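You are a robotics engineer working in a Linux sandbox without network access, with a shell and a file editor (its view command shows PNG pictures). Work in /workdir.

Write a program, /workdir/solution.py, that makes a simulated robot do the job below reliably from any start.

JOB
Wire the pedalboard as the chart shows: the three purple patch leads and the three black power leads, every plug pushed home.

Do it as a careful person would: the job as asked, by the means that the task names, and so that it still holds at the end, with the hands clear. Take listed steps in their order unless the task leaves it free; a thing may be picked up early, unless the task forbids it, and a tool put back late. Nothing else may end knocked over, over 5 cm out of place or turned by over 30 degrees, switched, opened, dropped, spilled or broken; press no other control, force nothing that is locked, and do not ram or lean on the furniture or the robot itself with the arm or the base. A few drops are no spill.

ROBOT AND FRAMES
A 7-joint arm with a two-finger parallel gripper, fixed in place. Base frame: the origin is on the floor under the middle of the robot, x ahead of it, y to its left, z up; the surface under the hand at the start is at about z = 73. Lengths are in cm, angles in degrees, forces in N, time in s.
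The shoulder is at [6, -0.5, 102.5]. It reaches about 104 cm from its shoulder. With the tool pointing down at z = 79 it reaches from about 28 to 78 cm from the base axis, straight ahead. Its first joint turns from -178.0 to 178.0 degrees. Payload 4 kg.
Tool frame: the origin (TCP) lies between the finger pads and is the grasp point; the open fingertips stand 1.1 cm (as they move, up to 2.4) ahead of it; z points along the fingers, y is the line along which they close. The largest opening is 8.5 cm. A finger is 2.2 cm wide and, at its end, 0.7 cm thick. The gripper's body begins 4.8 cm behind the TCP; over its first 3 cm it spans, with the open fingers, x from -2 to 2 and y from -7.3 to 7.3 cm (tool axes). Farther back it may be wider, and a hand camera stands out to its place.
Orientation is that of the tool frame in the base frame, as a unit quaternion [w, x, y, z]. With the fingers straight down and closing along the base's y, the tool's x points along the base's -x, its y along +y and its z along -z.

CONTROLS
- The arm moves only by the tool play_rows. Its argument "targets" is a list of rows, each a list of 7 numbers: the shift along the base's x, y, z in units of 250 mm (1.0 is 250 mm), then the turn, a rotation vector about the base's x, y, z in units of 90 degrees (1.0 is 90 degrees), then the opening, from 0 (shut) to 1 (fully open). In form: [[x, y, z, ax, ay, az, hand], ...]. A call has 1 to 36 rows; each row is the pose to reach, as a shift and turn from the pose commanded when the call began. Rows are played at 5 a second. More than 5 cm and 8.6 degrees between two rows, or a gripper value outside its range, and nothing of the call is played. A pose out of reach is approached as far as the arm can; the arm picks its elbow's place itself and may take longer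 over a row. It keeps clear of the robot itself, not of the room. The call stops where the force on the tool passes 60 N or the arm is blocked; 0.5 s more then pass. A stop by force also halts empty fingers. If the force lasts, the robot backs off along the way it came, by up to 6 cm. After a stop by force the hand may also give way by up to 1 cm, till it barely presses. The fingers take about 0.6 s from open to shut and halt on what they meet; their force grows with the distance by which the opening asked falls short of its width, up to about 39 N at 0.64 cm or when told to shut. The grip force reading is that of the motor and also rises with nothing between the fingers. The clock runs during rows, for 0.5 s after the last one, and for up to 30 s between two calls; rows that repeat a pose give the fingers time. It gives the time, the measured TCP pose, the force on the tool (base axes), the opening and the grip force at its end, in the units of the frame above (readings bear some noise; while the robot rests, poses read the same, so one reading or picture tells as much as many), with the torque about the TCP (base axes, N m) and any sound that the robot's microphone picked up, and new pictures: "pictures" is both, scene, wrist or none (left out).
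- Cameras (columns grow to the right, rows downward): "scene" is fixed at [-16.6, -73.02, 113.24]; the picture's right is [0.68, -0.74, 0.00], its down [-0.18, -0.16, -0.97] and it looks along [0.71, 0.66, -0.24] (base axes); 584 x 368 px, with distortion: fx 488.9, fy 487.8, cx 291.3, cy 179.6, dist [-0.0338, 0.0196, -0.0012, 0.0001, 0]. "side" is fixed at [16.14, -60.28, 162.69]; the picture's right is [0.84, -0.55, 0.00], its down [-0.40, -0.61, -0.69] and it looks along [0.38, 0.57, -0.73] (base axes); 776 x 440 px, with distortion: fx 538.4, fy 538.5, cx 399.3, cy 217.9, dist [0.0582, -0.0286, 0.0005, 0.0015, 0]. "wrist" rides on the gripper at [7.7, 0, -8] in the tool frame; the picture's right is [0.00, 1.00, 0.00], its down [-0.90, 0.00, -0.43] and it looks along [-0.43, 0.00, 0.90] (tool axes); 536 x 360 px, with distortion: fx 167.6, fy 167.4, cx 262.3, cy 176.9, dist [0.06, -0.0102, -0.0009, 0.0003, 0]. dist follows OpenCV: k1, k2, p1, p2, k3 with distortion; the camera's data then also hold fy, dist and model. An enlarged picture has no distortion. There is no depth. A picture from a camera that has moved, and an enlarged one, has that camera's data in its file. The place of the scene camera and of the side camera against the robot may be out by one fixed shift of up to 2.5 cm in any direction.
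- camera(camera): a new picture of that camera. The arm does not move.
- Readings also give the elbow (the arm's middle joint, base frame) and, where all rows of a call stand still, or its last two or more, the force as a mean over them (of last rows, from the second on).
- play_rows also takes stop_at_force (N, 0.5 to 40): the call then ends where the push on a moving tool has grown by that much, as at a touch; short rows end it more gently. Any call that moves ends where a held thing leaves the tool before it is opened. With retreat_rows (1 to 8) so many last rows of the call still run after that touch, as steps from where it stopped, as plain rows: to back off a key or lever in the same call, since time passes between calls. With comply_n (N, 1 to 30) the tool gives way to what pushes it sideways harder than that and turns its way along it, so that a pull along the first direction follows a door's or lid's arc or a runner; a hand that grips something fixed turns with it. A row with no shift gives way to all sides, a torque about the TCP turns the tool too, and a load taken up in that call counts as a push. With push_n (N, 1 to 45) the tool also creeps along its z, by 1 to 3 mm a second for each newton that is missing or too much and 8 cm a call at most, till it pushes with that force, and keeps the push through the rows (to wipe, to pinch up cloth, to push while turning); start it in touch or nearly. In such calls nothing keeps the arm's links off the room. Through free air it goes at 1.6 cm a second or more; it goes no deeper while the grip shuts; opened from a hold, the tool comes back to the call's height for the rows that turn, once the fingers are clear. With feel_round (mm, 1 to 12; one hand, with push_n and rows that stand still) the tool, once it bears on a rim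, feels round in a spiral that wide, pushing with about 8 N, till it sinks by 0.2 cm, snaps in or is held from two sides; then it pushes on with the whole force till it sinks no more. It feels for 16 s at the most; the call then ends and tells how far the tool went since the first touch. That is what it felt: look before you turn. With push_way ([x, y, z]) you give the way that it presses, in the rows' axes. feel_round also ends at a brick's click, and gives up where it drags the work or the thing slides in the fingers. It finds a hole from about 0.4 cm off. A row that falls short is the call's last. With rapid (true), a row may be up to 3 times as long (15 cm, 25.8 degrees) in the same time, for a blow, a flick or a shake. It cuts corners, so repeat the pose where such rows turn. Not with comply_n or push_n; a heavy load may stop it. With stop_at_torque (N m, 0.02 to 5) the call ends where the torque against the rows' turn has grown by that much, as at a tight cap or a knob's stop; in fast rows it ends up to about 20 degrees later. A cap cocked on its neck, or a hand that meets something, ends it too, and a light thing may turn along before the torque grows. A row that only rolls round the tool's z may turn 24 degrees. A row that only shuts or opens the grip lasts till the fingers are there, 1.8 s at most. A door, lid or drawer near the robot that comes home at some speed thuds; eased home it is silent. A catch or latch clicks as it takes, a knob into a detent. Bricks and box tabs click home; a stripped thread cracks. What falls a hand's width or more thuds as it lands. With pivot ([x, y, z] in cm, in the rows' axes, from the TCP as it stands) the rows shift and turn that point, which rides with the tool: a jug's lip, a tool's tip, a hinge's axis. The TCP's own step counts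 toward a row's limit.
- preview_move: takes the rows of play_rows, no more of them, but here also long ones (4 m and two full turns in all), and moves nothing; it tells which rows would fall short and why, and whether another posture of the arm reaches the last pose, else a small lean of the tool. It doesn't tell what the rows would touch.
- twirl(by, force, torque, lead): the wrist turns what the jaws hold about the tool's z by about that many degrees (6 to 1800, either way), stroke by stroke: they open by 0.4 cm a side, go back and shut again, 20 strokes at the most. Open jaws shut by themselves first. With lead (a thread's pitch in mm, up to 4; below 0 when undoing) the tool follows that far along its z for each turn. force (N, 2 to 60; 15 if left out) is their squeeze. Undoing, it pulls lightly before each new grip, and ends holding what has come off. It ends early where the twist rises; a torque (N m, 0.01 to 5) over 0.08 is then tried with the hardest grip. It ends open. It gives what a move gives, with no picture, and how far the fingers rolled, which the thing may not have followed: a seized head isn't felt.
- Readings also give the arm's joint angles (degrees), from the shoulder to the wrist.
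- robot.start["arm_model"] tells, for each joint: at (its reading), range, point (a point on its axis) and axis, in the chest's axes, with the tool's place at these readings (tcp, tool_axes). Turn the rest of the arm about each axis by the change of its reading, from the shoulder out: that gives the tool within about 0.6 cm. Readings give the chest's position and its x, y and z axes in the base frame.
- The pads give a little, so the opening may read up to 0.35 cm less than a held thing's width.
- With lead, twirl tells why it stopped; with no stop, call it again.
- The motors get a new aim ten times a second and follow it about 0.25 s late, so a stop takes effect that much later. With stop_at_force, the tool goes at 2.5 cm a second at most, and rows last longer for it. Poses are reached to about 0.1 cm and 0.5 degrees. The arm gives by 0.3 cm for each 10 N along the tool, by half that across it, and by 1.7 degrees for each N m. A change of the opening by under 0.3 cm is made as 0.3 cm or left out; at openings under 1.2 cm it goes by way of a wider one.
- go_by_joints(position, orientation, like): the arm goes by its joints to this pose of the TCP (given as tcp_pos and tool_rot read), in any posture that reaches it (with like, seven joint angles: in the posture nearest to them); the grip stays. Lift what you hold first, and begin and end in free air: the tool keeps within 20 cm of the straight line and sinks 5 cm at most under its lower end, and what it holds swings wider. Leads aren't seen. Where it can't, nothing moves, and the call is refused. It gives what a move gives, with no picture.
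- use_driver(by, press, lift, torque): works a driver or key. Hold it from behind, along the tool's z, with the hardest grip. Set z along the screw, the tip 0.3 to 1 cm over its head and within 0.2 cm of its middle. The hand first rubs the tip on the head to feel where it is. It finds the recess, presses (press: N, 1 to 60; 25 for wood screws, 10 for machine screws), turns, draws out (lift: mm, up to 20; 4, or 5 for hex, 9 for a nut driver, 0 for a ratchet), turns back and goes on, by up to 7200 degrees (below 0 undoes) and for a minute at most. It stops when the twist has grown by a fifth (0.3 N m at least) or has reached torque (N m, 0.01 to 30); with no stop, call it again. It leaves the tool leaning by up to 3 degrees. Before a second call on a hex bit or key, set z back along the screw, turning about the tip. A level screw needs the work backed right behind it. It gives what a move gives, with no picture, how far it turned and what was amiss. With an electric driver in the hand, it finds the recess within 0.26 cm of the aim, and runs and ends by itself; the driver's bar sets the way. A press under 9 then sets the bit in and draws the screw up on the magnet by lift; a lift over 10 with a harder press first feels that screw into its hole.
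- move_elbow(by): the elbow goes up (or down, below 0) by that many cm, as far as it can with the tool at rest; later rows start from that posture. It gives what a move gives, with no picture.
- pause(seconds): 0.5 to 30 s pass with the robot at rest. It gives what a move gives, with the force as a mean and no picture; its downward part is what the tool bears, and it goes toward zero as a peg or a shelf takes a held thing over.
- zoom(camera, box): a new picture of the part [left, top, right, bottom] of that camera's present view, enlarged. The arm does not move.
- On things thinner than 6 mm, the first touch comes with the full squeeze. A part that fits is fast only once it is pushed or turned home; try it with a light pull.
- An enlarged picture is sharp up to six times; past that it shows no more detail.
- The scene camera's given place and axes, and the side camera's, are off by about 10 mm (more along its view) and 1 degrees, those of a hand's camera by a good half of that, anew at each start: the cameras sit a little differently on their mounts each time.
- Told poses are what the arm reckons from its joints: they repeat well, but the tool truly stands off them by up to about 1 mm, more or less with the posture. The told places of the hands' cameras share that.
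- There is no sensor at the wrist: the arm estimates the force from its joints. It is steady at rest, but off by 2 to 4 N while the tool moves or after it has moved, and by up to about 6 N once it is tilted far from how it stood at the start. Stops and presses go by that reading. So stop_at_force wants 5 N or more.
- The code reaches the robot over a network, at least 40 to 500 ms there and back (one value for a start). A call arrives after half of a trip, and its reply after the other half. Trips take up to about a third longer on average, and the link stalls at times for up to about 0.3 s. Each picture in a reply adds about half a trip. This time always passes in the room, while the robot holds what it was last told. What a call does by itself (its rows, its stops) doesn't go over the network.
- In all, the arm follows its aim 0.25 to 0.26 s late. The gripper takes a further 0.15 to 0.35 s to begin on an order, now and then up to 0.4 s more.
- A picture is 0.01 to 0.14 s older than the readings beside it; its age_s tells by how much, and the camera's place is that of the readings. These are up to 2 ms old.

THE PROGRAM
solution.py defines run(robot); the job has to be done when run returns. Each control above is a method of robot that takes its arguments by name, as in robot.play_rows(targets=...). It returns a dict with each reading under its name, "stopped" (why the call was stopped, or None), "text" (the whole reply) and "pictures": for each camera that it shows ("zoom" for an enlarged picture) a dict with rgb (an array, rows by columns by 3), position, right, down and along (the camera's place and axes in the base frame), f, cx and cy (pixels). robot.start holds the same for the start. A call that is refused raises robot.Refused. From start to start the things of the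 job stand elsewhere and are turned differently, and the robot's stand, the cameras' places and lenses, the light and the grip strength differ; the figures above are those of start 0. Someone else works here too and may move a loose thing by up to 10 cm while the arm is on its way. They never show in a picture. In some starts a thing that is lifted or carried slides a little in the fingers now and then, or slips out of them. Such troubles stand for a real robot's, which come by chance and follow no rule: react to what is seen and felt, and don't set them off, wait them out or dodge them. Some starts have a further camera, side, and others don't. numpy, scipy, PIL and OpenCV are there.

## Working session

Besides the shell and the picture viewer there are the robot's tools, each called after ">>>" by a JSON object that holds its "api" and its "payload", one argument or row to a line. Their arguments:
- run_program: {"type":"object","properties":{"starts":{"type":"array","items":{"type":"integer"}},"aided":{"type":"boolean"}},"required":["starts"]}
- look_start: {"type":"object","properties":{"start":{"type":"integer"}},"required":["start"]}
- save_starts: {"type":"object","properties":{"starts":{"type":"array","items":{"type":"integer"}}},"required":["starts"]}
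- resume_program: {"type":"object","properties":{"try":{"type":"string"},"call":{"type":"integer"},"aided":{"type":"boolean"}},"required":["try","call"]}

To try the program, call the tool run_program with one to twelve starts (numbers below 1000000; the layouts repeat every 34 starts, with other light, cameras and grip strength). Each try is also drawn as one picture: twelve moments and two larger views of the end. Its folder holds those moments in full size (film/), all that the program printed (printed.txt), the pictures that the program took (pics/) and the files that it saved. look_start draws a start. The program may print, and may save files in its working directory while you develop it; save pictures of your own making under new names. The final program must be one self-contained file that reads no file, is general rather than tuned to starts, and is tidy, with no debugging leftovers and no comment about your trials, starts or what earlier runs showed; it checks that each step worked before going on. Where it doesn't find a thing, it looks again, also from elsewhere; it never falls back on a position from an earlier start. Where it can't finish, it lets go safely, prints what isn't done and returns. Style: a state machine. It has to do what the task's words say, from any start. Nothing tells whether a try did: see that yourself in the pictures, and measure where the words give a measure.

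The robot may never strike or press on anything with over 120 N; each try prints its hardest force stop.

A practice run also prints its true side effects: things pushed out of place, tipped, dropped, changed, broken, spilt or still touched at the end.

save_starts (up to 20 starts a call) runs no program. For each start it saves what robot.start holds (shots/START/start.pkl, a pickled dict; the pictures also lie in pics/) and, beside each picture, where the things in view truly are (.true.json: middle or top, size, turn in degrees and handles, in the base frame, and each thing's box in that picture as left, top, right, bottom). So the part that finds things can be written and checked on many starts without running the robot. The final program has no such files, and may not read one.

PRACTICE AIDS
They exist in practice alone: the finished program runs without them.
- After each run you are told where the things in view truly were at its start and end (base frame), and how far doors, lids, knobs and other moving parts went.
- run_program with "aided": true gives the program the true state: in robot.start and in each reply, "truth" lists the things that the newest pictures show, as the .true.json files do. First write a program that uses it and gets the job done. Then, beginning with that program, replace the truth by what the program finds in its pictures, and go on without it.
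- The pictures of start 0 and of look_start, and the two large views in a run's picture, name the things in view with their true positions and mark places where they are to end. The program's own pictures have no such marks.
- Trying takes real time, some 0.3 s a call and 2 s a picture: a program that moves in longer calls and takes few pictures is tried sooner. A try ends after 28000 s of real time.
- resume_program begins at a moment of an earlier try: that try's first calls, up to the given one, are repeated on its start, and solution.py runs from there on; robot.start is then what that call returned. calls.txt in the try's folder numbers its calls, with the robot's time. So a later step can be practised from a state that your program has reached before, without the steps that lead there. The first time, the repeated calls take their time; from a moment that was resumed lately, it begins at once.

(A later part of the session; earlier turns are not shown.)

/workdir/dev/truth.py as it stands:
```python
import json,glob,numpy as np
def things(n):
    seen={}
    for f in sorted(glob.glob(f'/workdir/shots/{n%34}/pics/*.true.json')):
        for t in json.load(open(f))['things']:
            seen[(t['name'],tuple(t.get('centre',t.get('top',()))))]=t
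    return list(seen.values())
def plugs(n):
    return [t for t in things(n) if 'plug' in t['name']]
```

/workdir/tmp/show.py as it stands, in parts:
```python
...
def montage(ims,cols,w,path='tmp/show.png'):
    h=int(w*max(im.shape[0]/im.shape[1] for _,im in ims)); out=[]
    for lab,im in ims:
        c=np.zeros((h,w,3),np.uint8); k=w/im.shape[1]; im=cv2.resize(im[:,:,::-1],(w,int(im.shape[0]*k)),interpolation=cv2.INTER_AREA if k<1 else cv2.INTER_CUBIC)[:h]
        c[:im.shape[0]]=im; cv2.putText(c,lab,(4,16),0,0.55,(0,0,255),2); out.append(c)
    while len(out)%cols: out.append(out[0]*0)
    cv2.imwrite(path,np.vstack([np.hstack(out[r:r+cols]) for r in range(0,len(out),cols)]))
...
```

>>> {"api": "run_program", "payload": {
  "starts": [255024,265225,275426,285627,295828,306029,316230,326431,336632,346833,357034,367235]
}}

```text
start 255024: the program ran to its end; ended at 784 s after 402 calls; force stops 0; side effects: none; picture: runs/032_start255024/film.png
truly, at the start (base frame, cm): purple patch lead middle [66.5, 39.3, 73.3]; purple jack plug middle [72.1, 29.9, 73.6], turned -160.0 degrees; purple jack plug middle [68.2, 28.5, 73.6], turned -160.0 degrees; purple patch lead middle [44.4, 29.3, 74.5]; purple jack plug middle [55.2, 31.4, 74.8], turned -90.0 degrees; purple jack plug middle [55.2, 27.2, 74.8], turned -90.0 degrees; purple patch lead middle [34.3, 14.9, 74.5]; purple jack plug middle [36.4, 4.1, 74.8], turned 180.0 degrees; purple jack plug middle [32.2, 4.1, 74.8], turned 180.0 degrees; black power lead middle [34.3, -23.2, 74.5]; black power plug middle [32.2, -12.0, 74.8], turned 0.0 degrees; black power plug middle [36.4, -12.0, 74.8], turned 0.0 degrees; black power lead middle [65.6, -41.5, 73.3]; black power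 plug middle [66.9, -30.1, 73.6], turned -17.0 degrees; black power plug middle [70.9, -31.4, 73.6], turned -17.0 degrees; black power lead middle [45.1, -36.7, 74.5]
truly, at the end (base frame, cm): purple patch lead middle [37.3, 15.1, 76.5]; purple jack plug middle [47.6, 17.9, 78.5], turned -90.0 degrees; purple jack plug middle [47.7, 13.0, 78.5], turned -90.0 degrees; purple patch lead middle [37.1, -16.7, 76.6]; purple jack plug middle [47.5, -15.0, 78.5], turned -90.0 degrees; purple jack plug middle [47.6, -19.4, 78.5], turned -90.0 degrees; purple patch lead middle [38.1, -1.0, 76.4]; purple jack plug middle [47.7, 6.8, 78.5], turned -90.0 degrees; purple jack plug middle [47.6, -8.8, 78.5], turned -91.0 degrees; black power lead middle [36.4, -4.7, 76.3]; black power plug middle [47.0, 2.1, 78.5], turned -90.0 degrees; black power plug middle [46.9, -11.9, 78.5], turned -91.0 degrees; black power lead middle [37.8, 3.2, 76.8]; black power plug middle [47.0, -4.1, 78.5], turned -91.0 degrees; black power plug middle [47.0, 9.8, 78.5], turned -90.0 degrees; black power lead middle [37.4, -11.6, 76.5]
All six leads are plugged in.

start 265225: the program ran to its end; ended at 829 s after 442 calls; force stops 0; side effects: none; picture: runs/032_start265225/film.png
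truly, at the start (base frame, cm): purple patch lead middle [33.2, 78.7, 73.3]; purple jack plug middle [43.9, 76.1, 73.6], turned -115.0 degrees; purple jack plug middle [42.1, 72.3, 73.6], turned -115.0 degrees; purple patch lead middle [17.5, 57.6, 74.5]; purple jack plug middle [23.8, 66.7, 74.8], turned -46.0 degrees; purple jack plug middle [26.7, 63.7, 74.8], turned -45.0 degrees; purple patch lead middle [20.5, 40.3, 74.5]; purple jack plug middle [29.6, 34.1, 74.8], turned -136.0 degrees; purple jack plug middle [26.6, 31.1, 74.8], turned -135.0 degrees; black power lead middle [47.3, 13.1, 74.5]; black power plug middle [37.9, 19.6, 74.8], turned 44.0 degrees; black power plug middle [40.9, 22.6, 74.8], turned 45.0 degrees; black power lead middle [91.5, 28.4, 73.3]; black power plug middle [80.1, 28.6, 73.6], turned 78.0 degrees; black power plug middle [81.0, 32.7, 73.6], turned 78.0 degrees; black power lead middle [64.4, 11.2, 74.5]
truly, at the end (base frame, cm): purple patch lead middle [25.3, 47.5, 77.1]; purple jack plug middle [28.0, 51.8, 78.5], turned 135.0 degrees; purple jack plug middle [31.4, 48.4, 78.5], turned -45.0 degrees; purple patch lead middle [45.0, 19.4, 76.8]; purple jack plug middle [50.9, 28.3, 78.5], turned -46.0 degrees; purple jack plug middle [54.1, 25.2, 78.5], turned -46.0 degrees; purple patch lead middle [34.4, 31.6, 76.4]; purple jack plug middle [35.8, 43.9, 78.5], turned -45.0 degrees; purple jack plug middle [46.6, 32.7, 78.5], turned -46.0 degrees; black power lead middle [35.9, 27.8, 76.3]; black power plug middle [38.6, 40.1, 78.5], turned -45.0 degrees; black power plug middle [48.4, 30.1, 78.5], turned -46.0 degrees; black power lead middle [32.0, 33.8, 77.1]; black power plug middle [42.9, 35.6, 78.5], turned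 -46.0 degrees; black power plug middle [33.1, 45.6, 78.5], turned 137.0 degrees; black power lead middle [41.4, 23.5, 76.7]
All six leads are plugged in.

start 275426: the program ran to its end; ended at 762 s after 408 calls; force stops 0; side effects: none; picture: runs/032_start275426/film.png
truly, at the start (base frame, cm): purple patch lead middle [66.3, 29.0, 73.3]; purple jack plug middle [68.6, 18.2, 73.6], turned -179.0 degrees; purple jack plug middle [64.4, 18.2, 73.6], turned -179.0 degrees; purple patch lead middle [43.0, 13.5, 74.5]; purple jack plug middle [53.8, 15.6, 74.8], turned -90.0 degrees; purple jack plug middle [53.8, 11.4, 74.8], turned -90.0 degrees; purple patch lead middle [33.0, -0.9, 74.5]; purple jack plug middle [35.1, -11.7, 74.8], turned 180.0 degrees; purple jack plug middle [30.9, -11.7, 74.8], turned -180.0 degrees; black power lead middle [33.0, -39.1, 74.5]; black power plug middle [30.9, -27.9, 74.8], turned 0.0 degrees; black power plug middle [35.1, -27.9, 74.8], turned 0.0 degrees; black power lead middle [63.4, -49.1, 73.3]; black power plug middle [64.1, -37.6, 73.6], turned -17.0 degrees; black power plug middle [68.1, -38.9, 73.6], turned -17.0 degrees; black power lead middle [43.8, -52.5, 74.5]
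truly, at the end (base frame, cm): purple patch lead middle [36.0, -0.7, 76.4]; purple jack plug middle [46.4, 2.0, 78.5], turned -90.0 degrees; purple jack plug middle [46.4, -2.9, 78.5], turned -90.0 degrees; purple patch lead middle [35.8, -33.0, 76.8]; purple jack plug middle [46.2, -30.9, 78.5], turned -90.0 degrees; purple jack plug middle [46.4, -35.3, 78.5], turned -90.0 degrees; purple patch lead middle [36.7, -17.1, 76.4]; purple jack plug middle [46.3, -9.1, 78.5], turned -90.0 degrees; purple jack plug middle [46.3, -24.7, 78.5], turned -90.0 degrees; black power lead middle [35.1, -20.6, 76.3]; black power plug middle [45.7, -13.8, 78.5], turned -90.0 degrees; black power plug middle [45.7, -27.8, 78.5], turned -91.0 degrees; black power lead middle [36.5, -13.2, 76.8]; black power plug middle [45.7, -20.0, 78.5], turned -90.0 degrees; black power plug middle [45.7, -6.0, 78.5], turned 95.0 degrees; black power lead middle [36.1, -27.5, 76.6]
All six leads are plugged in.

start 285627: the program ran to its end; ended at 742 s after 435 calls; force stops 0; side effects: none; picture: runs/032_start285627/film.png
truly, at the start (base frame, cm): purple patch lead middle [27.8, 80.0, 73.3]; purple jack plug middle [36.4, 73.1, 73.6], turned -139.0 degrees; purple jack plug middle [33.2, 70.4, 73.6], turned -139.0 degrees; purple patch lead middle [9.5, 58.3, 74.5]; purple jack plug middle [15.6, 67.5, 74.8], turned -45.0 degrees; purple jack plug middle [18.6, 64.6, 74.8], turned -45.0 degrees; purple patch lead middle [12.8, 41.0, 74.5]; purple jack plug middle [21.9, 35.0, 74.8], turned -135.0 degrees; purple jack plug middle [19.0, 32.0, 74.8], turned -135.0 degrees; black power lead middle [39.9, 14.3, 74.5]; black power plug middle [30.5, 20.6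, 74.8], turned 45.0 degrees; black power plug middle [33.4, 23.6, 74.8], turned 45.0 degrees; black power lead middle [81.5, 26.5, 73.3]; black power plug middle [71.3, 31.6, 73.6], turned 53.0 degrees; black power plug middle [73.8, 34.9, 73.6], turned 53.0 degrees; black power lead middle [57.1, 12.5, 74.5]
truly, at the end (base frame, cm): purple patch lead middle [14.6, 43.6, 76.5]; purple jack plug middle [20.1, 52.8, 78.5], turned -45.0 degrees; purple jack plug middle [23.6, 49.3, 78.5], turned -45.0 degrees; purple patch lead middle [37.4, 20.8, 76.6]; purple jack plug middle [43.4, 29.5, 78.5], turned -45.0 degrees; purple jack plug middle [46.6, 26.5, 78.5], turned -45.0 degrees; purple patch lead middle [26.8, 32.5, 76.3]; purple jack plug middle [28.0, 44.9, 78.5], turned -45.0 degrees; purple jack plug middle [39.0, 33.9, 78.5], turned -45.0 degrees; black power lead middle [28.3, 28.9, 76.4]; black power plug middle [30.9, 41.2, 78.5], turned -45.0 degrees; black power plug middle [40.8, 31.3, 78.5], turned -45.0 degrees; black power lead middle [24.3, 34.8, 76.9]; black power plug middle [35.2, 36.8, 78.5], turned 138.0 degrees; black power plug middle [25.3, 46.6, 78.5], turned 138.0 degrees; black power lead middle [33.9, 24.7, 76.6]
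All six leads are plugged in.

start 295828: the program ran to its end; ended at 649 s after 386 calls; force stops 0; side effects: none; picture: runs/032_start295828/film.png
truly, at the start (base frame, cm): purple patch lead middle [73.3, 38.8, 73.3]; purple jack plug middle [73.3, 27.8, 73.6], turned 169.0 degrees; purple jack plug middle [69.2, 28.6, 73.6], turned 169.0 degrees; purple patch lead middle [43.6, 26.0, 74.5]; purple jack plug middle [54.4, 28.0, 74.8], turned -91.0 degrees; purple jack plug middle [54.4, 23.8, 74.8], turned -90.0 degrees; purple patch lead middle [33.4, 11.6, 74.5]; purple jack plug middle [35.5, 0.8, 74.8], turned 179.0 degrees; purple jack plug middle [31.3, 0.8, 74.8], turned 180.0 degrees; black power lead middle [33.1, -26.5, 74.5]; black power plug middle [31.1, -15.3, 74.8], turned -1.0 degrees; black power plug middle [35.3, -15.4, 74.8], turned 0.0 degrees; black power lead middle [66.9, -40.8, 73.3]; black power plug middle [63.7, -29.8, 73.6], turned 6.0 degrees; black power plug middle [67.9, -29.4, 73.6], turned 6.0 degrees; black power lead middle [43.8, -40.0, 74.5]
truly, at the end (base frame, cm): purple patch lead middle [36.4, 11.6, 76.4]; purple jack plug middle [46.7, 14.5, 78.5], turned -90.0 degrees; purple jack plug middle [46.8, 9.6, 78.5], turned -91.0 degrees; purple patch lead middle [36.0, -20.4, 76.8]; purple jack plug middle [46.6, -18.4, 78.5], turned -91.0 degrees; purple jack plug middle [46.5, -22.8, 78.5], turned -90.0 degrees; purple patch lead middle [37.0, -4.4, 76.4]; purple jack plug middle [46.7, 3.4, 78.5], turned -90.0 degrees; purple jack plug middle [46.5, -12.2, 78.5], turned -91.0 degrees; black power lead middle [35.4, -8.1, 76.3]; black power plug middle [46.0, -1.3, 78.5], turned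 -90.0 degrees; black power plug middle [45.9, -15.3, 78.5], turned -92.0 degrees; black power lead middle [36.8, -0.2, 76.7]; black power plug middle [46.0, -7.5, 78.5], turned -91.0 degrees; black power plug middle [46.1, 6.5, 78.5], turned -90.0 degrees; black power lead middle [36.3, -15.2, 76.6]
All six leads are plugged in.

start 306029: the program ran to its end; ended at 893 s after 493 calls; force stops 0; side effects: none; picture: runs/032_start306029/film.png
truly, at the start (base frame, cm): purple patch lead middle [83.3, 42.7, 73.3]; purple jack plug middle [83.3, 31.6, 73.6], turned 169.0 degrees; purple jack plug middle [79.2, 32.5, 73.6], turned 169.0 degrees; purple patch lead middle [57.3, 42.4, 74.5]; purple jack plug middle [68.1, 44.6, 74.8], turned -90.0 degrees; purple jack plug middle [68.1, 40.4, 74.8], turned -90.0 degrees; purple patch lead middle [47.4, 27.9, 74.5]; purple jack plug middle [49.6, 17.1, 74.8], turned -180.0 degrees; purple jack plug middle [45.4, 17.0, 74.8], turned -180.0 degrees; black power lead middle [47.7, -10.3, 74.5]; black power plug middle [45.5, 0.9, 74.8], turned 0.0 degrees; black power plug middle [49.7, 0.9, 74.8], turned 0.0 degrees; black power lead middle [82.2, -36.2, 73.3]; black power plug middle [79.7, -25.1, 73.6], turned 2.0 degrees; black power plug middle [83.9, -24.9, 73.6], turned 2.0 degrees; black power lead middle [58.6, -23.6, 74.5]
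truly, at the end (base frame, cm): purple patch lead middle [50.4, 29.3, 77.1]; purple jack plug middle [60.9, 26.1, 78.5], turned -89.0 degrees; purple jack plug middle [60.9, 31.0, 78.5], turned 91.0 degrees; purple patch lead middle [50.5, -4.1, 76.8]; purple jack plug middle [61.0, -1.9, 78.5], turned -90.0 degrees; purple jack plug middle [61.0, -6.3, 78.5], turned -90.0 degrees; purple patch lead middle [51.4, 12.0, 76.4]; purple jack plug middle [60.9, 19.8, 78.5], turned -90.0 degrees; purple jack plug middle [61.0, 4.3, 78.5], turned -90.0 degrees; black power lead middle [49.7, 8.2, 76.3]; black power plug middle [60.2, 15.1, 78.5], turned -89.0 degrees; black power plug middle [60.3, 1.2, 78.5], turned -90.0 degrees; black power lead middle [51.1, 15.3, 77.1]; black power plug middle [60.3, 9.0, 78.5], turned -89.0 degrees; black power plug middle [60.2, 22.9, 78.5], turned 93.0 degrees; black power lead middle [50.8, 1.3, 76.7]
All six leads are plugged in.

start 316230: the program ran to its end; ended at 672 s after 379 calls; force stops 0; side effects: none; picture: runs/032_start316230/film.png
truly, at the start (base frame, cm): purple patch lead middle [64.8, 46.0, 73.3]; purple jack plug middle [69.4, 36.0, 73.6], turned -167.0 degrees; purple jack plug middle [65.3, 35.0, 73.6], turned -166.0 degrees; purple patch lead middle [42.8, 35.0, 74.5]; purple jack plug middle [53.6, 37.3, 74.8], turned -89.0 degrees; purple jack plug middle [53.6, 33.1, 74.8], turned -89.0 degrees; purple patch lead middle [32.9, 20.5, 74.5]; purple jack plug middle [35.2, 9.7, 74.8], turned -179.0 degrees; purple jack plug middle [31.0, 9.6, 74.8], turned -179.0 degrees; black power lead middle [33.4, -17.7, 74.5]; black power plug middle [31.2, -6.5, 74.8], turned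 1.0 degrees; black power plug middle [35.4, -6.4, 74.8], turned 1.0 degrees; black power lead middle [67.1, -33.0, 73.3]; black power plug middle [68.8, -21.7, 73.6], turned -20.0 degrees; black power plug middle [72.8, -23.1, 73.6], turned -20.0 degrees; black power lead middle [44.4, -30.9, 74.5]
truly, at the end (base frame, cm): purple patch lead middle [35.8, 20.8, 76.5]; purple jack plug middle [46.2, 23.6, 78.5], turned -90.0 degrees; purple jack plug middle [46.2, 18.7, 78.5], turned -89.0 degrees; purple patch lead middle [36.2, -11.3, 76.7]; purple jack plug middle [46.7, -9.3, 78.5], turned -90.0 degrees; purple jack plug middle [46.7, -13.7, 78.5], turned -89.0 degrees; purple patch lead middle [36.8, 4.5, 76.4]; purple jack plug middle [46.3, 12.5, 78.5], turned -89.0 degrees; purple jack plug middle [46.6, -3.1, 78.5], turned -90.0 degrees; black power lead middle [35.3, 0.9, 76.3]; black power plug middle [45.7, 7.8, 78.5], turned -89.0 degrees; black power plug middle [45.9, -6.2, 78.5], turned -90.0 degrees; black power lead middle [36.5, 8.6, 76.7]; black power plug middle [45.8, 1.6, 78.5], turned -90.0 degrees; black power plug middle [45.6, 15.6, 78.5], turned -89.0 degrees; black power lead middle [36.4, -6.1, 76.6]
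All six leads are plugged in.

start 326431: the program ran to its end; ended at 748 s after 427 calls; force stops 0; side effects: none; picture: runs/032_start326431/film.png
truly, at the start (base frame, cm): purple patch lead middle [28.6, 80.1, 73.3]; purple jack plug middle [38.7, 75.6, 73.6], turned -125.0 degrees; purple jack plug middle [36.3, 72.2, 73.6], turned -125.0 degrees; purple patch lead middle [10.1, 58.4, 74.5]; purple jack plug middle [16.3, 67.6, 74.8], turned -45.0 degrees; purple jack plug middle [19.2, 64.6, 74.8], turned -45.0 degrees; purple patch lead middle [13.3, 41.1, 74.5]; purple jack plug middle [22.4, 35.0, 74.8], turned -135.0 degrees; purple jack plug middle [19.4, 32.0, 74.8], turned -135.0 degrees; black power lead middle [40.3, 14.2, 74.5]; black power plug middle [30.8, 20.6, 74.8], turned 45.0 degrees; black power plug middle [33.8, 23.6, 74.8], turned 45.0 degrees; black power lead middle [84.4, 25.2, 73.3]; black power plug middle [72.9, 25.4, 73.6], turned 78.0 degrees; black power plug middle [73.8, 29.5, 73.6], turned 78.0 degrees; black power lead middle [57.4, 12.3, 74.5]
truly, at the end (base frame, cm): purple patch lead middle [14.4, 44.1, 76.6]; purple jack plug middle [20.6, 52.6, 78.5], turned -45.0 degrees; purple jack plug middle [24.0, 49.2, 78.5], turned -45.0 degrees; purple patch lead middle [37.9, 20.5, 76.7]; purple jack plug middle [43.9, 29.4, 78.5], turned -45.0 degrees; purple jack plug middle [47.0, 26.3, 78.5], turned -45.0 degrees; purple patch lead middle [27.3, 32.4, 76.4]; purple jack plug middle [28.4, 44.8, 78.5], turned -45.0 degrees; purple jack plug middle [39.5, 33.8, 78.5], turned -45.0 degrees; black power lead middle [28.7, 28.8, 76.4]; black power plug middle [31.3, 41.0, 78.5], turned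 -45.0 degrees; black power plug middle [41.2, 31.1, 78.5], turned -46.0 degrees; black power lead middle [24.4, 34.9, 76.8]; black power plug middle [35.7, 36.6, 78.5], turned -49.0 degrees; black power plug middle [25.8, 46.5, 78.5], turned 135.0 degrees; black power lead middle [34.3, 24.5, 76.5]
All six leads are plugged in.

start 336632: the program ran to its end; ended at 846 s after 430 calls; force stops 0; side effects: none; picture: runs/032_start336632/film.png
truly, at the start (base frame, cm): purple patch lead middle [77.6, 33.2, 73.3]; purple jack plug middle [73.1, 23.2, 73.6], turned 145.0 degrees; purple jack plug middle [69.6, 25.6, 73.6], turned 145.0 degrees; purple patch lead middle [43.1, 26.5, 74.5]; purple jack plug middle [53.9, 28.5, 74.8], turned -91.0 degrees; purple jack plug middle [53.9, 24.3, 74.8], turned -91.0 degrees; purple patch lead middle [32.9, 12.2, 74.5]; purple jack plug middle [34.9, 1.4, 74.8], turned 179.0 degrees; purple jack plug middle [30.7, 1.4, 74.8], turned 179.0 degrees; black power lead middle [32.5, -25.9, 74.5]; black power plug middle [30.5, -14.7, 74.8], turned -1.0 degrees; black power plug middle [34.7, -14.8, 74.8], turned -1.0 degrees; black power lead middle [69.3, -46.0, 73.3]; black power plug middle [65.7, -35.1, 73.6], turned 8.0 degrees; black power plug middle [69.9, -34.6, 73.6], turned 8.0 degrees; black power lead middle [43.1, -39.5, 74.5]
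truly, at the end (base frame, cm): purple patch lead middle [35.9, 12.6, 76.5]; purple jack plug middle [46.4, 15.0, 78.5], turned -91.0 degrees; purple jack plug middle [46.2, 10.1, 78.5], turned -91.0 degrees; purple patch lead middle [35.4, -19.8, 76.7]; purple jack plug middle [45.9, -17.9, 78.5], turned -91.0 degrees; purple jack plug middle [45.9, -22.3, 78.5], turned -91.0 degrees; purple patch lead middle [36.5, -3.9, 76.4]; purple jack plug middle [46.2, 3.9, 78.5], turned -91.0 degrees; purple jack plug middle [46.0, -11.7, 78.5], turned -91.0 degrees; black power lead middle [34.8, -7.4, 76.3]; black power plug middle [45.5, -0.8, 78.5], turned -91.0 degrees; black power plug middle [45.2, -14.8, 78.5], turned -92.0 degrees; black power lead middle [36.2, 0.0, 76.8]; black power plug middle [45.4, -7.0, 78.5], turned -91.0 degrees; black power plug middle [45.5, 7.0, 78.5], turned 92.0 degrees; black power lead middle [35.7, -14.5, 76.5]
All six leads are plugged in.

start 346833: the program ran to its end; ended at 716 s after 403 calls; force stops 0; side effects: none; picture: runs/032_start346833/film.png
truly, at the start (base frame, cm): purple patch lead middle [65.5, 55.1, 73.3]; purple jack plug middle [69.7, 44.9, 73.6], turned -169.0 degrees; purple jack plug middle [65.6, 44.1, 73.6], turned -169.0 degrees; purple patch lead middle [42.8, 49.9, 74.5]; purple jack plug middle [53.6, 52.0, 74.8], turned -90.0 degrees; purple jack plug middle [53.6, 47.8, 74.8], turned -90.0 degrees; purple patch lead middle [32.8, 35.4, 74.5]; purple jack plug middle [34.9, 24.6, 74.8], turned 180.0 degrees; purple jack plug middle [30.7, 24.6, 74.8], turned -180.0 degrees; black power lead middle [32.9, -2.7, 74.5]; black power plug middle [30.7, 8.5, 74.8],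 turned 0.0 degrees; black power plug middle [34.9, 8.5, 74.8], turned 0.0 degrees; black power lead middle [72.8, -22.6, 73.3]; black power plug middle [64.2, -15.1, 73.6], turned 38.0 degrees; black power plug middle [67.6, -12.5, 73.6], turned 38.0 degrees; black power lead middle [43.7, -16.1, 74.5]
truly, at the end (base frame, cm): purple patch lead middle [35.8, 35.7, 76.5]; purple jack plug middle [46.2, 38.4, 78.5], turned -90.0 degrees; purple jack plug middle [46.2, 33.5, 78.5], turned -90.0 degrees; purple patch lead middle [35.6, 3.4, 76.7]; purple jack plug middle [46.1, 5.5, 78.5], turned -90.0 degrees; purple jack plug middle [46.2, 1.1, 78.5], turned -90.0 degrees; purple patch lead middle [36.5, 19.5, 76.4]; purple jack plug middle [46.1, 27.3, 78.5], turned -90.0 degrees; purple jack plug middle [46.1, 11.7, 78.5], turned -90.0 degrees; black power lead middle [35.0, 15.8, 76.4]; black power plug middle [45.5, 22.6, 78.5], turned -90.0 degrees; black power plug middle [45.5, 8.6, 78.5], turned -90.0 degrees; black power lead middle [36.2, 23.6, 76.6]; black power plug middle [45.5, 16.4, 78.5], turned -91.0 degrees; black power plug middle [45.5, 30.4, 78.5], turned -89.0 degrees; black power lead middle [36.0, 8.8, 76.5]
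All six leads are plugged in.

start 357034: the program ran to its end; ended at 949 s after 502 calls; force stops 0; side effects: none; picture: runs/032_start357034/film.png
truly, at the start (base frame, cm): purple patch lead middle [74.1, 40.4, 73.3]; purple jack plug middle [70.8, 29.9, 73.6], turned 151.0 degrees; purple jack plug middle [67.1, 31.9, 73.6], turned 151.0 degrees; purple patch lead middle [44.2, 37.0, 74.5]; purple jack plug middle [55.1, 38.9, 74.8], turned -91.0 degrees; purple jack plug middle [55.0, 34.7, 74.8], turned -91.0 degrees; purple patch lead middle [33.8, 22.8, 74.5]; purple jack plug middle [35.7, 12.0, 74.8], turned 179.0 degrees; purple jack plug middle [31.5, 12.0, 74.8], turned 179.0 degrees; black power lead middle [33.0, -15.3, 74.5]; black power plug middle [31.1, -4.1, 74.8], turned -1.0 degrees; black power plug middle [35.3, -4.2, 74.8], turned -1.0 degrees; black power lead middle [68.6, -38.9, 73.3]; black power plug middle [71.4, -27.8, 73.6], turned -25.0 degrees; black power plug middle [75.2, -29.6, 73.6], turned -25.0 degrees; black power lead middle [43.5, -29.0, 74.5]
truly, at the end (base frame, cm): purple patch lead middle [38.8, 23.6, 76.5]; purple jack plug middle [49.3, 25.6, 78.5], turned -93.0 degrees; purple jack plug middle [49.0, 20.7, 78.5], turned -93.0 degrees; purple patch lead middle [36.9, -8.8, 76.7]; purple jack plug middle [47.5, -7.2, 78.5], turned -93.0 degrees; purple jack plug middle [47.3, -11.6, 78.5], turned -93.0 degrees; purple patch lead middle [38.8, 7.2, 76.4]; purple jack plug middle [48.8, 14.5, 78.5], turned -93.0 degrees; purple jack plug middle [48.0, -1.0, 78.5], turned -93.0 degrees; black power lead middle [36.9, 3.6, 76.4]; black power plug middle [47.8, 9.9, 78.5], turned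 -93.0 degrees; black power plug middle [47.1, -4.1, 78.5], turned -93.0 degrees; black power lead middle [38.6, 11.3, 76.9]; black power plug middle [47.5, 3.7, 78.5], turned -94.0 degrees; black power plug middle [48.2, 17.6, 78.5], turned -92.0 degrees; black power lead middle [37.6, -3.5, 76.6]
All six leads are plugged in.

start 367235: the program ran to its end; ended at 859 s after 430 calls; force stops 0; side effects: none; picture: runs/032_start367235/film.png
truly, at the start (base frame, cm): purple patch lead middle [18.1, 78.9, 73.3]; purple jack plug middle [29.0, 76.8, 73.6], turned -112.0 degrees; purple jack plug middle [27.4, 72.9, 73.6], turned -112.0 degrees; purple patch lead middle [11.7, 57.7, 74.5]; purple jack plug middle [18.0, 66.7, 74.8], turned -46.0 degrees; purple jack plug middle [20.9, 63.7, 74.8], turned -46.0 degrees; purple patch lead middle [14.5, 40.3, 74.5]; purple jack plug middle [23.6, 34.0, 74.8], turned -136.0 degrees; purple jack plug middle [20.5, 31.1, 74.8], turned -136.0 degrees; black power lead middle [41.0, 12.9, 74.5]; black power plug middle [31.7, 19.5, 74.8], turned 44.0 degrees; black power plug middle [34.8, 22.4, 74.8], turned 44.0 degrees; black power lead middle [77.2, 30.0, 73.3]; black power plug middle [66.5, 33.9, 73.6], turned 59.0 degrees; black power plug middle [68.6, 37.5, 73.6], turned 59.0 degrees; black power lead middle [58.1, 10.7, 74.5]
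truly, at the end (base frame, cm): purple patch lead middle [16.4, 42.7, 76.5]; purple jack plug middle [22.1, 51.8, 78.5], turned -46.0 degrees; purple jack plug middle [25.5, 48.2, 78.5], turned -46.0 degrees; purple patch lead middle [38.8, 19.4, 76.7]; purple jack plug middle [45.0, 28.1, 78.5], turned -46.0 degrees; purple jack plug middle [48.0, 24.9, 78.5], turned -46.0 degrees; purple patch lead middle [28.4, 31.4, 76.4]; purple jack plug middle [29.8, 43.7, 78.5], turned -46.0 degrees; purple jack plug middle [40.7, 32.6, 78.5], turned -46.0 degrees; black power lead middle [29.7, 27.7, 76.3]; black power plug middle [32.6, 39.9, 78.5], turned -46.0 degrees; black power plug middle [42.3, 29.8, 78.5], turned -47.0 degrees; black power lead middle [25.6, 34.0, 76.8]; black power plug middle [36.9, 35.4, 78.5], turned -46.0 degrees; black power plug middle [27.2, 45.5, 78.5], turned 135.0 degrees; black power lead middle [35.3, 23.3, 76.5]
All six leads are plugged in.
```

View /workdir/runs/032_start357034/film.png

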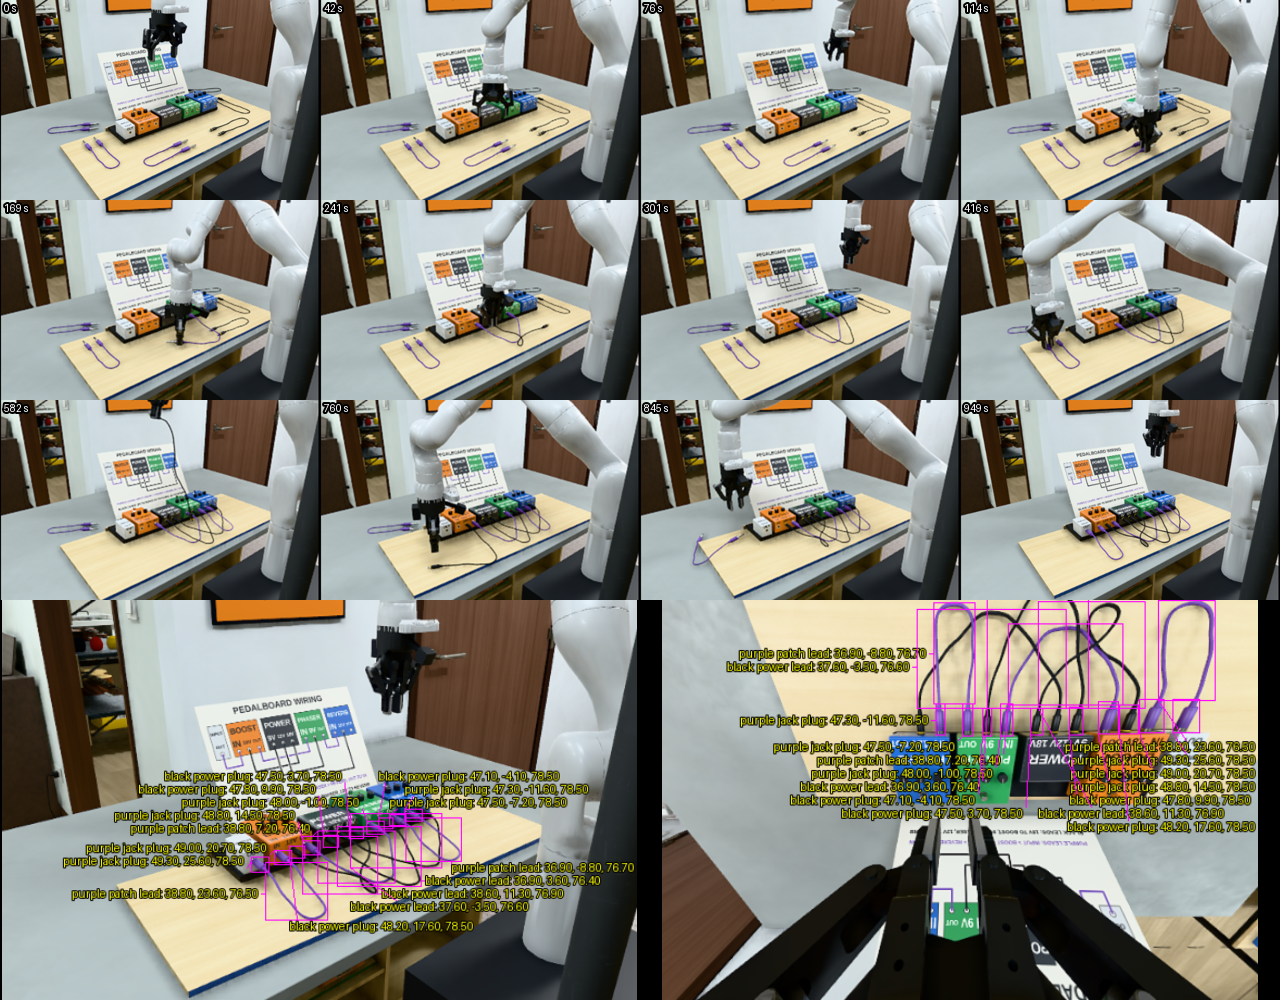

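```bash
cd /workdir && ls runs/032_start357034 runs/032_start357034/film; ls runs/032_start357034/pics | wc -l; ls runs/032_start357034/pics | tail -12; head -5 runs/032_start357034/calls.txt | cut -c1-200
```

```text
runs/032_start357034:
calls.txt
film
film.png
pics
printed.txt
solution.py

runs/032_start357034/film:
00_0s.png
01_42s.png
02_76s.png
03_114s.png
04_169s.png
05_241s.png
06_301s.png
07_416s.png
08_582s.png
09_760s.png
10_845s.png
11_949s.png
244
529_zoom.json
529_zoom.png
534_zoom.json
534_zoom.png
540_zoom.json
540_zoom.png
550_zoom.json
550_zoom.png
552_zoom.json
552_zoom.png
554_zoom.json
554_zoom.png
1 1.9 s play_rows
2 7.0 s play_rows
3 17.8 s go_by_joints
4 21.5 s play_rows
5 22.7 s play_rows
```

```bash
cd /workdir && cat tmp/show.py; cat dev/lib.py | head -50; awk '{print}' runs/032_start357034/calls.txt | sed -n '1,502p' | awk '{printf "%s:%s:%s ", $1,$2,substr($4,1,4)} END{print ""}' | cut -c1-200; ls runs/032_start357034/pics | grep png | tr '\n' ' '
```

```text
import sys,pickle,cv2,numpy as np
# usage: show.py cols width run:idx,idx ... (idx counts pictures in log.pkl)
def pics(run):
    L=pickle.load(open(run+'/log.pkl','rb')); out=[]
    for i,(n,k,r) in enumerate(L):
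        if n in('zoom','camera') and isinstance(r,dict):
            p=list(r['pictures'].values())[0]
            if 'rgb' not in p: p['rgb']=cv2.imdecode(p['jpg'],1)[:,:,::-1].copy()
            out.append((i,p,r))
    return out
def montage(ims,cols,w,path='tmp/show.png'):
    h=int(w*max(im.shape[0]/im.shape[1] for _,im in ims)); out=[]
    for lab,im in ims:
        c=np.zeros((h,w,3),np.uint8); k=w/im.shape[1]; im=cv2.resize(im[:,:,::-1],(w,int(im.shape[0]*k)),interpolation=cv2.INTER_AREA if k<1 else cv2.INTER_CUBIC)[:h]
        c[:im.shape[0]]=im; cv2.putText(c,lab,(4,16),0,0.55,(0,0,255),2); out.append(c)
    while len(out)%cols: out.append(out[0]*0)
    cv2.imwrite(path,np.vstack([np.hstack(out[r:r+cols]) for r in range(0,len(out),cols)]))
if __name__=='__main__':
    cols,w=int(sys.argv[1]),int(sys.argv[2]); ims=[]
    for a in sys.argv[3:]:
        run,idx=a.split(':'); P=pics('runs/'+run)
        for j in idx.split(','):
            lo,_,hi=j.partition('-'); sel=[p for p in P if int(lo)<=p[0]<=int(hi)] if hi else [[p for p in P if p[0]<=int(lo)][-1]]
            ims+=[(f'{run.split("start")[1]} c{p[0]}',p[1]['rgb']) for p in sel]
    montage(ims,cols,w)
import sys,pickle,time,os
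sys.path.insert(0,'/workdir/dev'); sys.path.insert(0,'/workdir/tmp')
import types
M=types.ModuleType('sol'); sys.modules['sol']=M
import glob
exec(compile(''.join(open(f).read() for f in sorted(glob.glob('/workdir/src/[a-y]_*.py'))),'sol','exec'),M.__dict__)
globals().update({k:v for k,v in M.__dict__.items() if not k.startswith('__')})
from show import pics,montage
import truth
np.set_printoptions(precision=2,suppress=True,linewidth=200)
def pose_from(r,near=0):
    axes=Rotation.from_quat(np.roll(r['tool_rot'],-1)).as_matrix()@TOOL_IN_HAND
    y,p,ro=Rotation.from_matrix(axes).as_euler('ZYX',degrees=True)
    return pose_of(r['tcp_pos'],y,-p,ro)
def load(run):
    run='/workdir/runs/'+run
    L=pickle.load(open(run+'/log.pkl','rb')); S=pickle.load(open(run+'/state.pkl','rb'))
    P=[]; last=L[0][2]
    for i,(n,k,r) in enumerate(L):
        if isinstance(r,dict) and 'tcp_pos' in r: last=r
        if n in('zoom','camera') and isinstance(r,dict):
            p=list(r['pictures'].values())[0]; p['rgb']=cv2.imdecode(p['jpg'],1)[:,:,::-1].copy()
            P.append(dict(i=i,pic=p,box=k.get('box'),pose=pose_from(last),width=last['grip_width'],view=View(p,S['fix'])))
    return L,S,P,Frame(S['origin'],S['yaw'])
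1:1.9:play 2:7.0:play 3:17.8:go_b 4:21.5:play 5:22.7:play 6:23.1:came 7:25.7:play 8:26.0:came 9:28.5:play 10:28.8:zoom 11:31.5:play 12:34.4:play 13:36.0:play 14:38.3:play 15:38.6:zoom 16:41.5:play 17:
000_scene.png 000_side.png 000_wrist.png 008_wrist.png 011_wrist.png 014_zoom.png 020_zoom.png 023_zoom.png 025_zoom.png 028_zoom.png 030_zoom.png 033_wrist.png 035_zoom.png 038_zoom.png 040_zoom.png 043_zoom.png 045_zoom.png 048_zoom.png 050_zoom.png 053_zoom.png 057_zoom.png 059_zoom.png 062_zoom.png 064_zoom.png 071_zoom.png 081_zoom.png 093_zoom.png 095_zoom.png 098_zoom.png 100_zoom.png 106_zoom.png 113_zoom.png 123_zoom.png 126_zoom.png 128_zoom.png 130_zoom.png 136_zoom.png 146_zoom.png 156_zoom.png 158_zoom.png 160_zoom.png 162_zoom.png 168_zoom.png 175_zoom.png 185_zoom.png 187_zoom.png 189_zoom.png 191_zoom.png 196_zoom.png 206_zoom.png 217_zoom.png 219_zoom.png 221_zoom.png 223_zoom.png 228_zoom.png 235_zoom.png 246_zoom.png 248_zoom.png 250_zoom.png 252_zoom.png 258_zoom.png 268_zoom.png 276_zoom.png 278_zoom.png 281_zoom.png 283_zoom.png 288_zoom.png 294_zoom.png 304_zoom.png 306_zoom.png 308_zoom.png 310_zoom.png 313_zoom.png 320_zoom.png 328_wrist.png 330_zoom.png 332_zoom.png 334_zoom.png 336_zoom.png 341_zoom.png 351_zoom.png 359_zoom.png 368_zoom.png 376_zoom.png 391_zoom.png 399_zoom.png 407_wrist.png 409_wrist.png 411_zoom.png 413_zoom.png 415_zoom.png 417_zoom.png 422_zoom.png 431_zoom.png 441_zoom.png 443_zoom.png 445_zoom.png 447_zoom.png 453_zoom.png 459_zoom.png 467_zoom.png 469_zoom.png 471_zoom.png 474_zoom.png 476_zoom.png 483_zoom.png 490_wrist.png 492_zoom.png 494_zoom.png 497_zoom.png 499_zoom.png 504_zoom.png 512_zoom.png 523_zoom.png 525_zoom.png 527_zoom.png 529_zoom.png 534_zoom.png 540_zoom.png 550_zoom.png 552_zoom.png 554_zoom.png 
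```

```bash
cd /workdir && python3 - <<'E'
import cv2,numpy as np,sys
sys.path.insert(0,'tmp')
from show import montage
R='runs/032_start357034/pics/'
ids=['328_wrist','341_zoom','351_zoom','359_zoom','368_zoom','376_zoom','391_zoom','399_zoom','407_wrist','409_wrist','411_zoom','431_zoom']
montage([(i,cv2.imread(R+i+'.png')[:,:,::-1]) for i in ids],4,400)
E
sed -n 300,385p runs/032_start357034/calls.txt | awk '{printf "%s:%s:%s ", $1,$2,substr($4,1,4)} END{print ""}'
```

```text
300:573.7:play 301:581.7:play 302:584.9:play 303:586.4:play 304:593.0:play 305:596.3:play 306:597.6:paus 307:597.9:zoom 308:599.2:play 309:601.2:play 310:603.4:play 311:604.3:play 312:606.7:play 313:607.9:play 314:609.1:paus 315:609.4:zoom 316:610.7:play 317:612.9:play 318:615.0:play 319:616.0:play 320:618.4:play 321:619.5:play 322:620.8:paus 323:621.0:zoom 324:622.4:play 325:624.2:play 326:625.9:play 327:626.9:play 328:629.3:play 329:630.5:play 330:631.7:paus 331:632.0:zoom 332:633.3:play 333:635.3:play 334:637.5:play 335:638.7:play 336:639.9:play 337:644.1:play 338:648.3:play 339:652.5:play 340:656.6:play 341:657.6:play 342:660.2:play 343:661.4:play 344:662.7:paus 345:663.0:zoom 346:664.3:play 347:666.3:play 348:668.6:play 349:669.8:play 350:670.8:play 351:673.2:play 352:674.7:play 353:675.0:zoom 354:679.4:play 355:681.4:play 356:683.8:play 357:685.8:play 358:687.5:move 359:690.4:play 360:690.8:came 361:692.5:play 362:692.8:came 363:695.8:play 364:696.1:zoom 365:698.5:play 366:698.8:zoom 367:701.3:play 368:701.7:zoom 369:704.4:play 370:704.7:zoom 371:706.5:play 372:708.4:play 373:710.5:play 374:711.8:paus 375:712.1:zoom 376:714.2:play 377:715.8:play 378:722.1:play 379:723.7:play 380:730.3:play 381:733.7:play 382:734.9:paus 383:735.2:zoom 384:736.5:play 385:738.2:play 
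```

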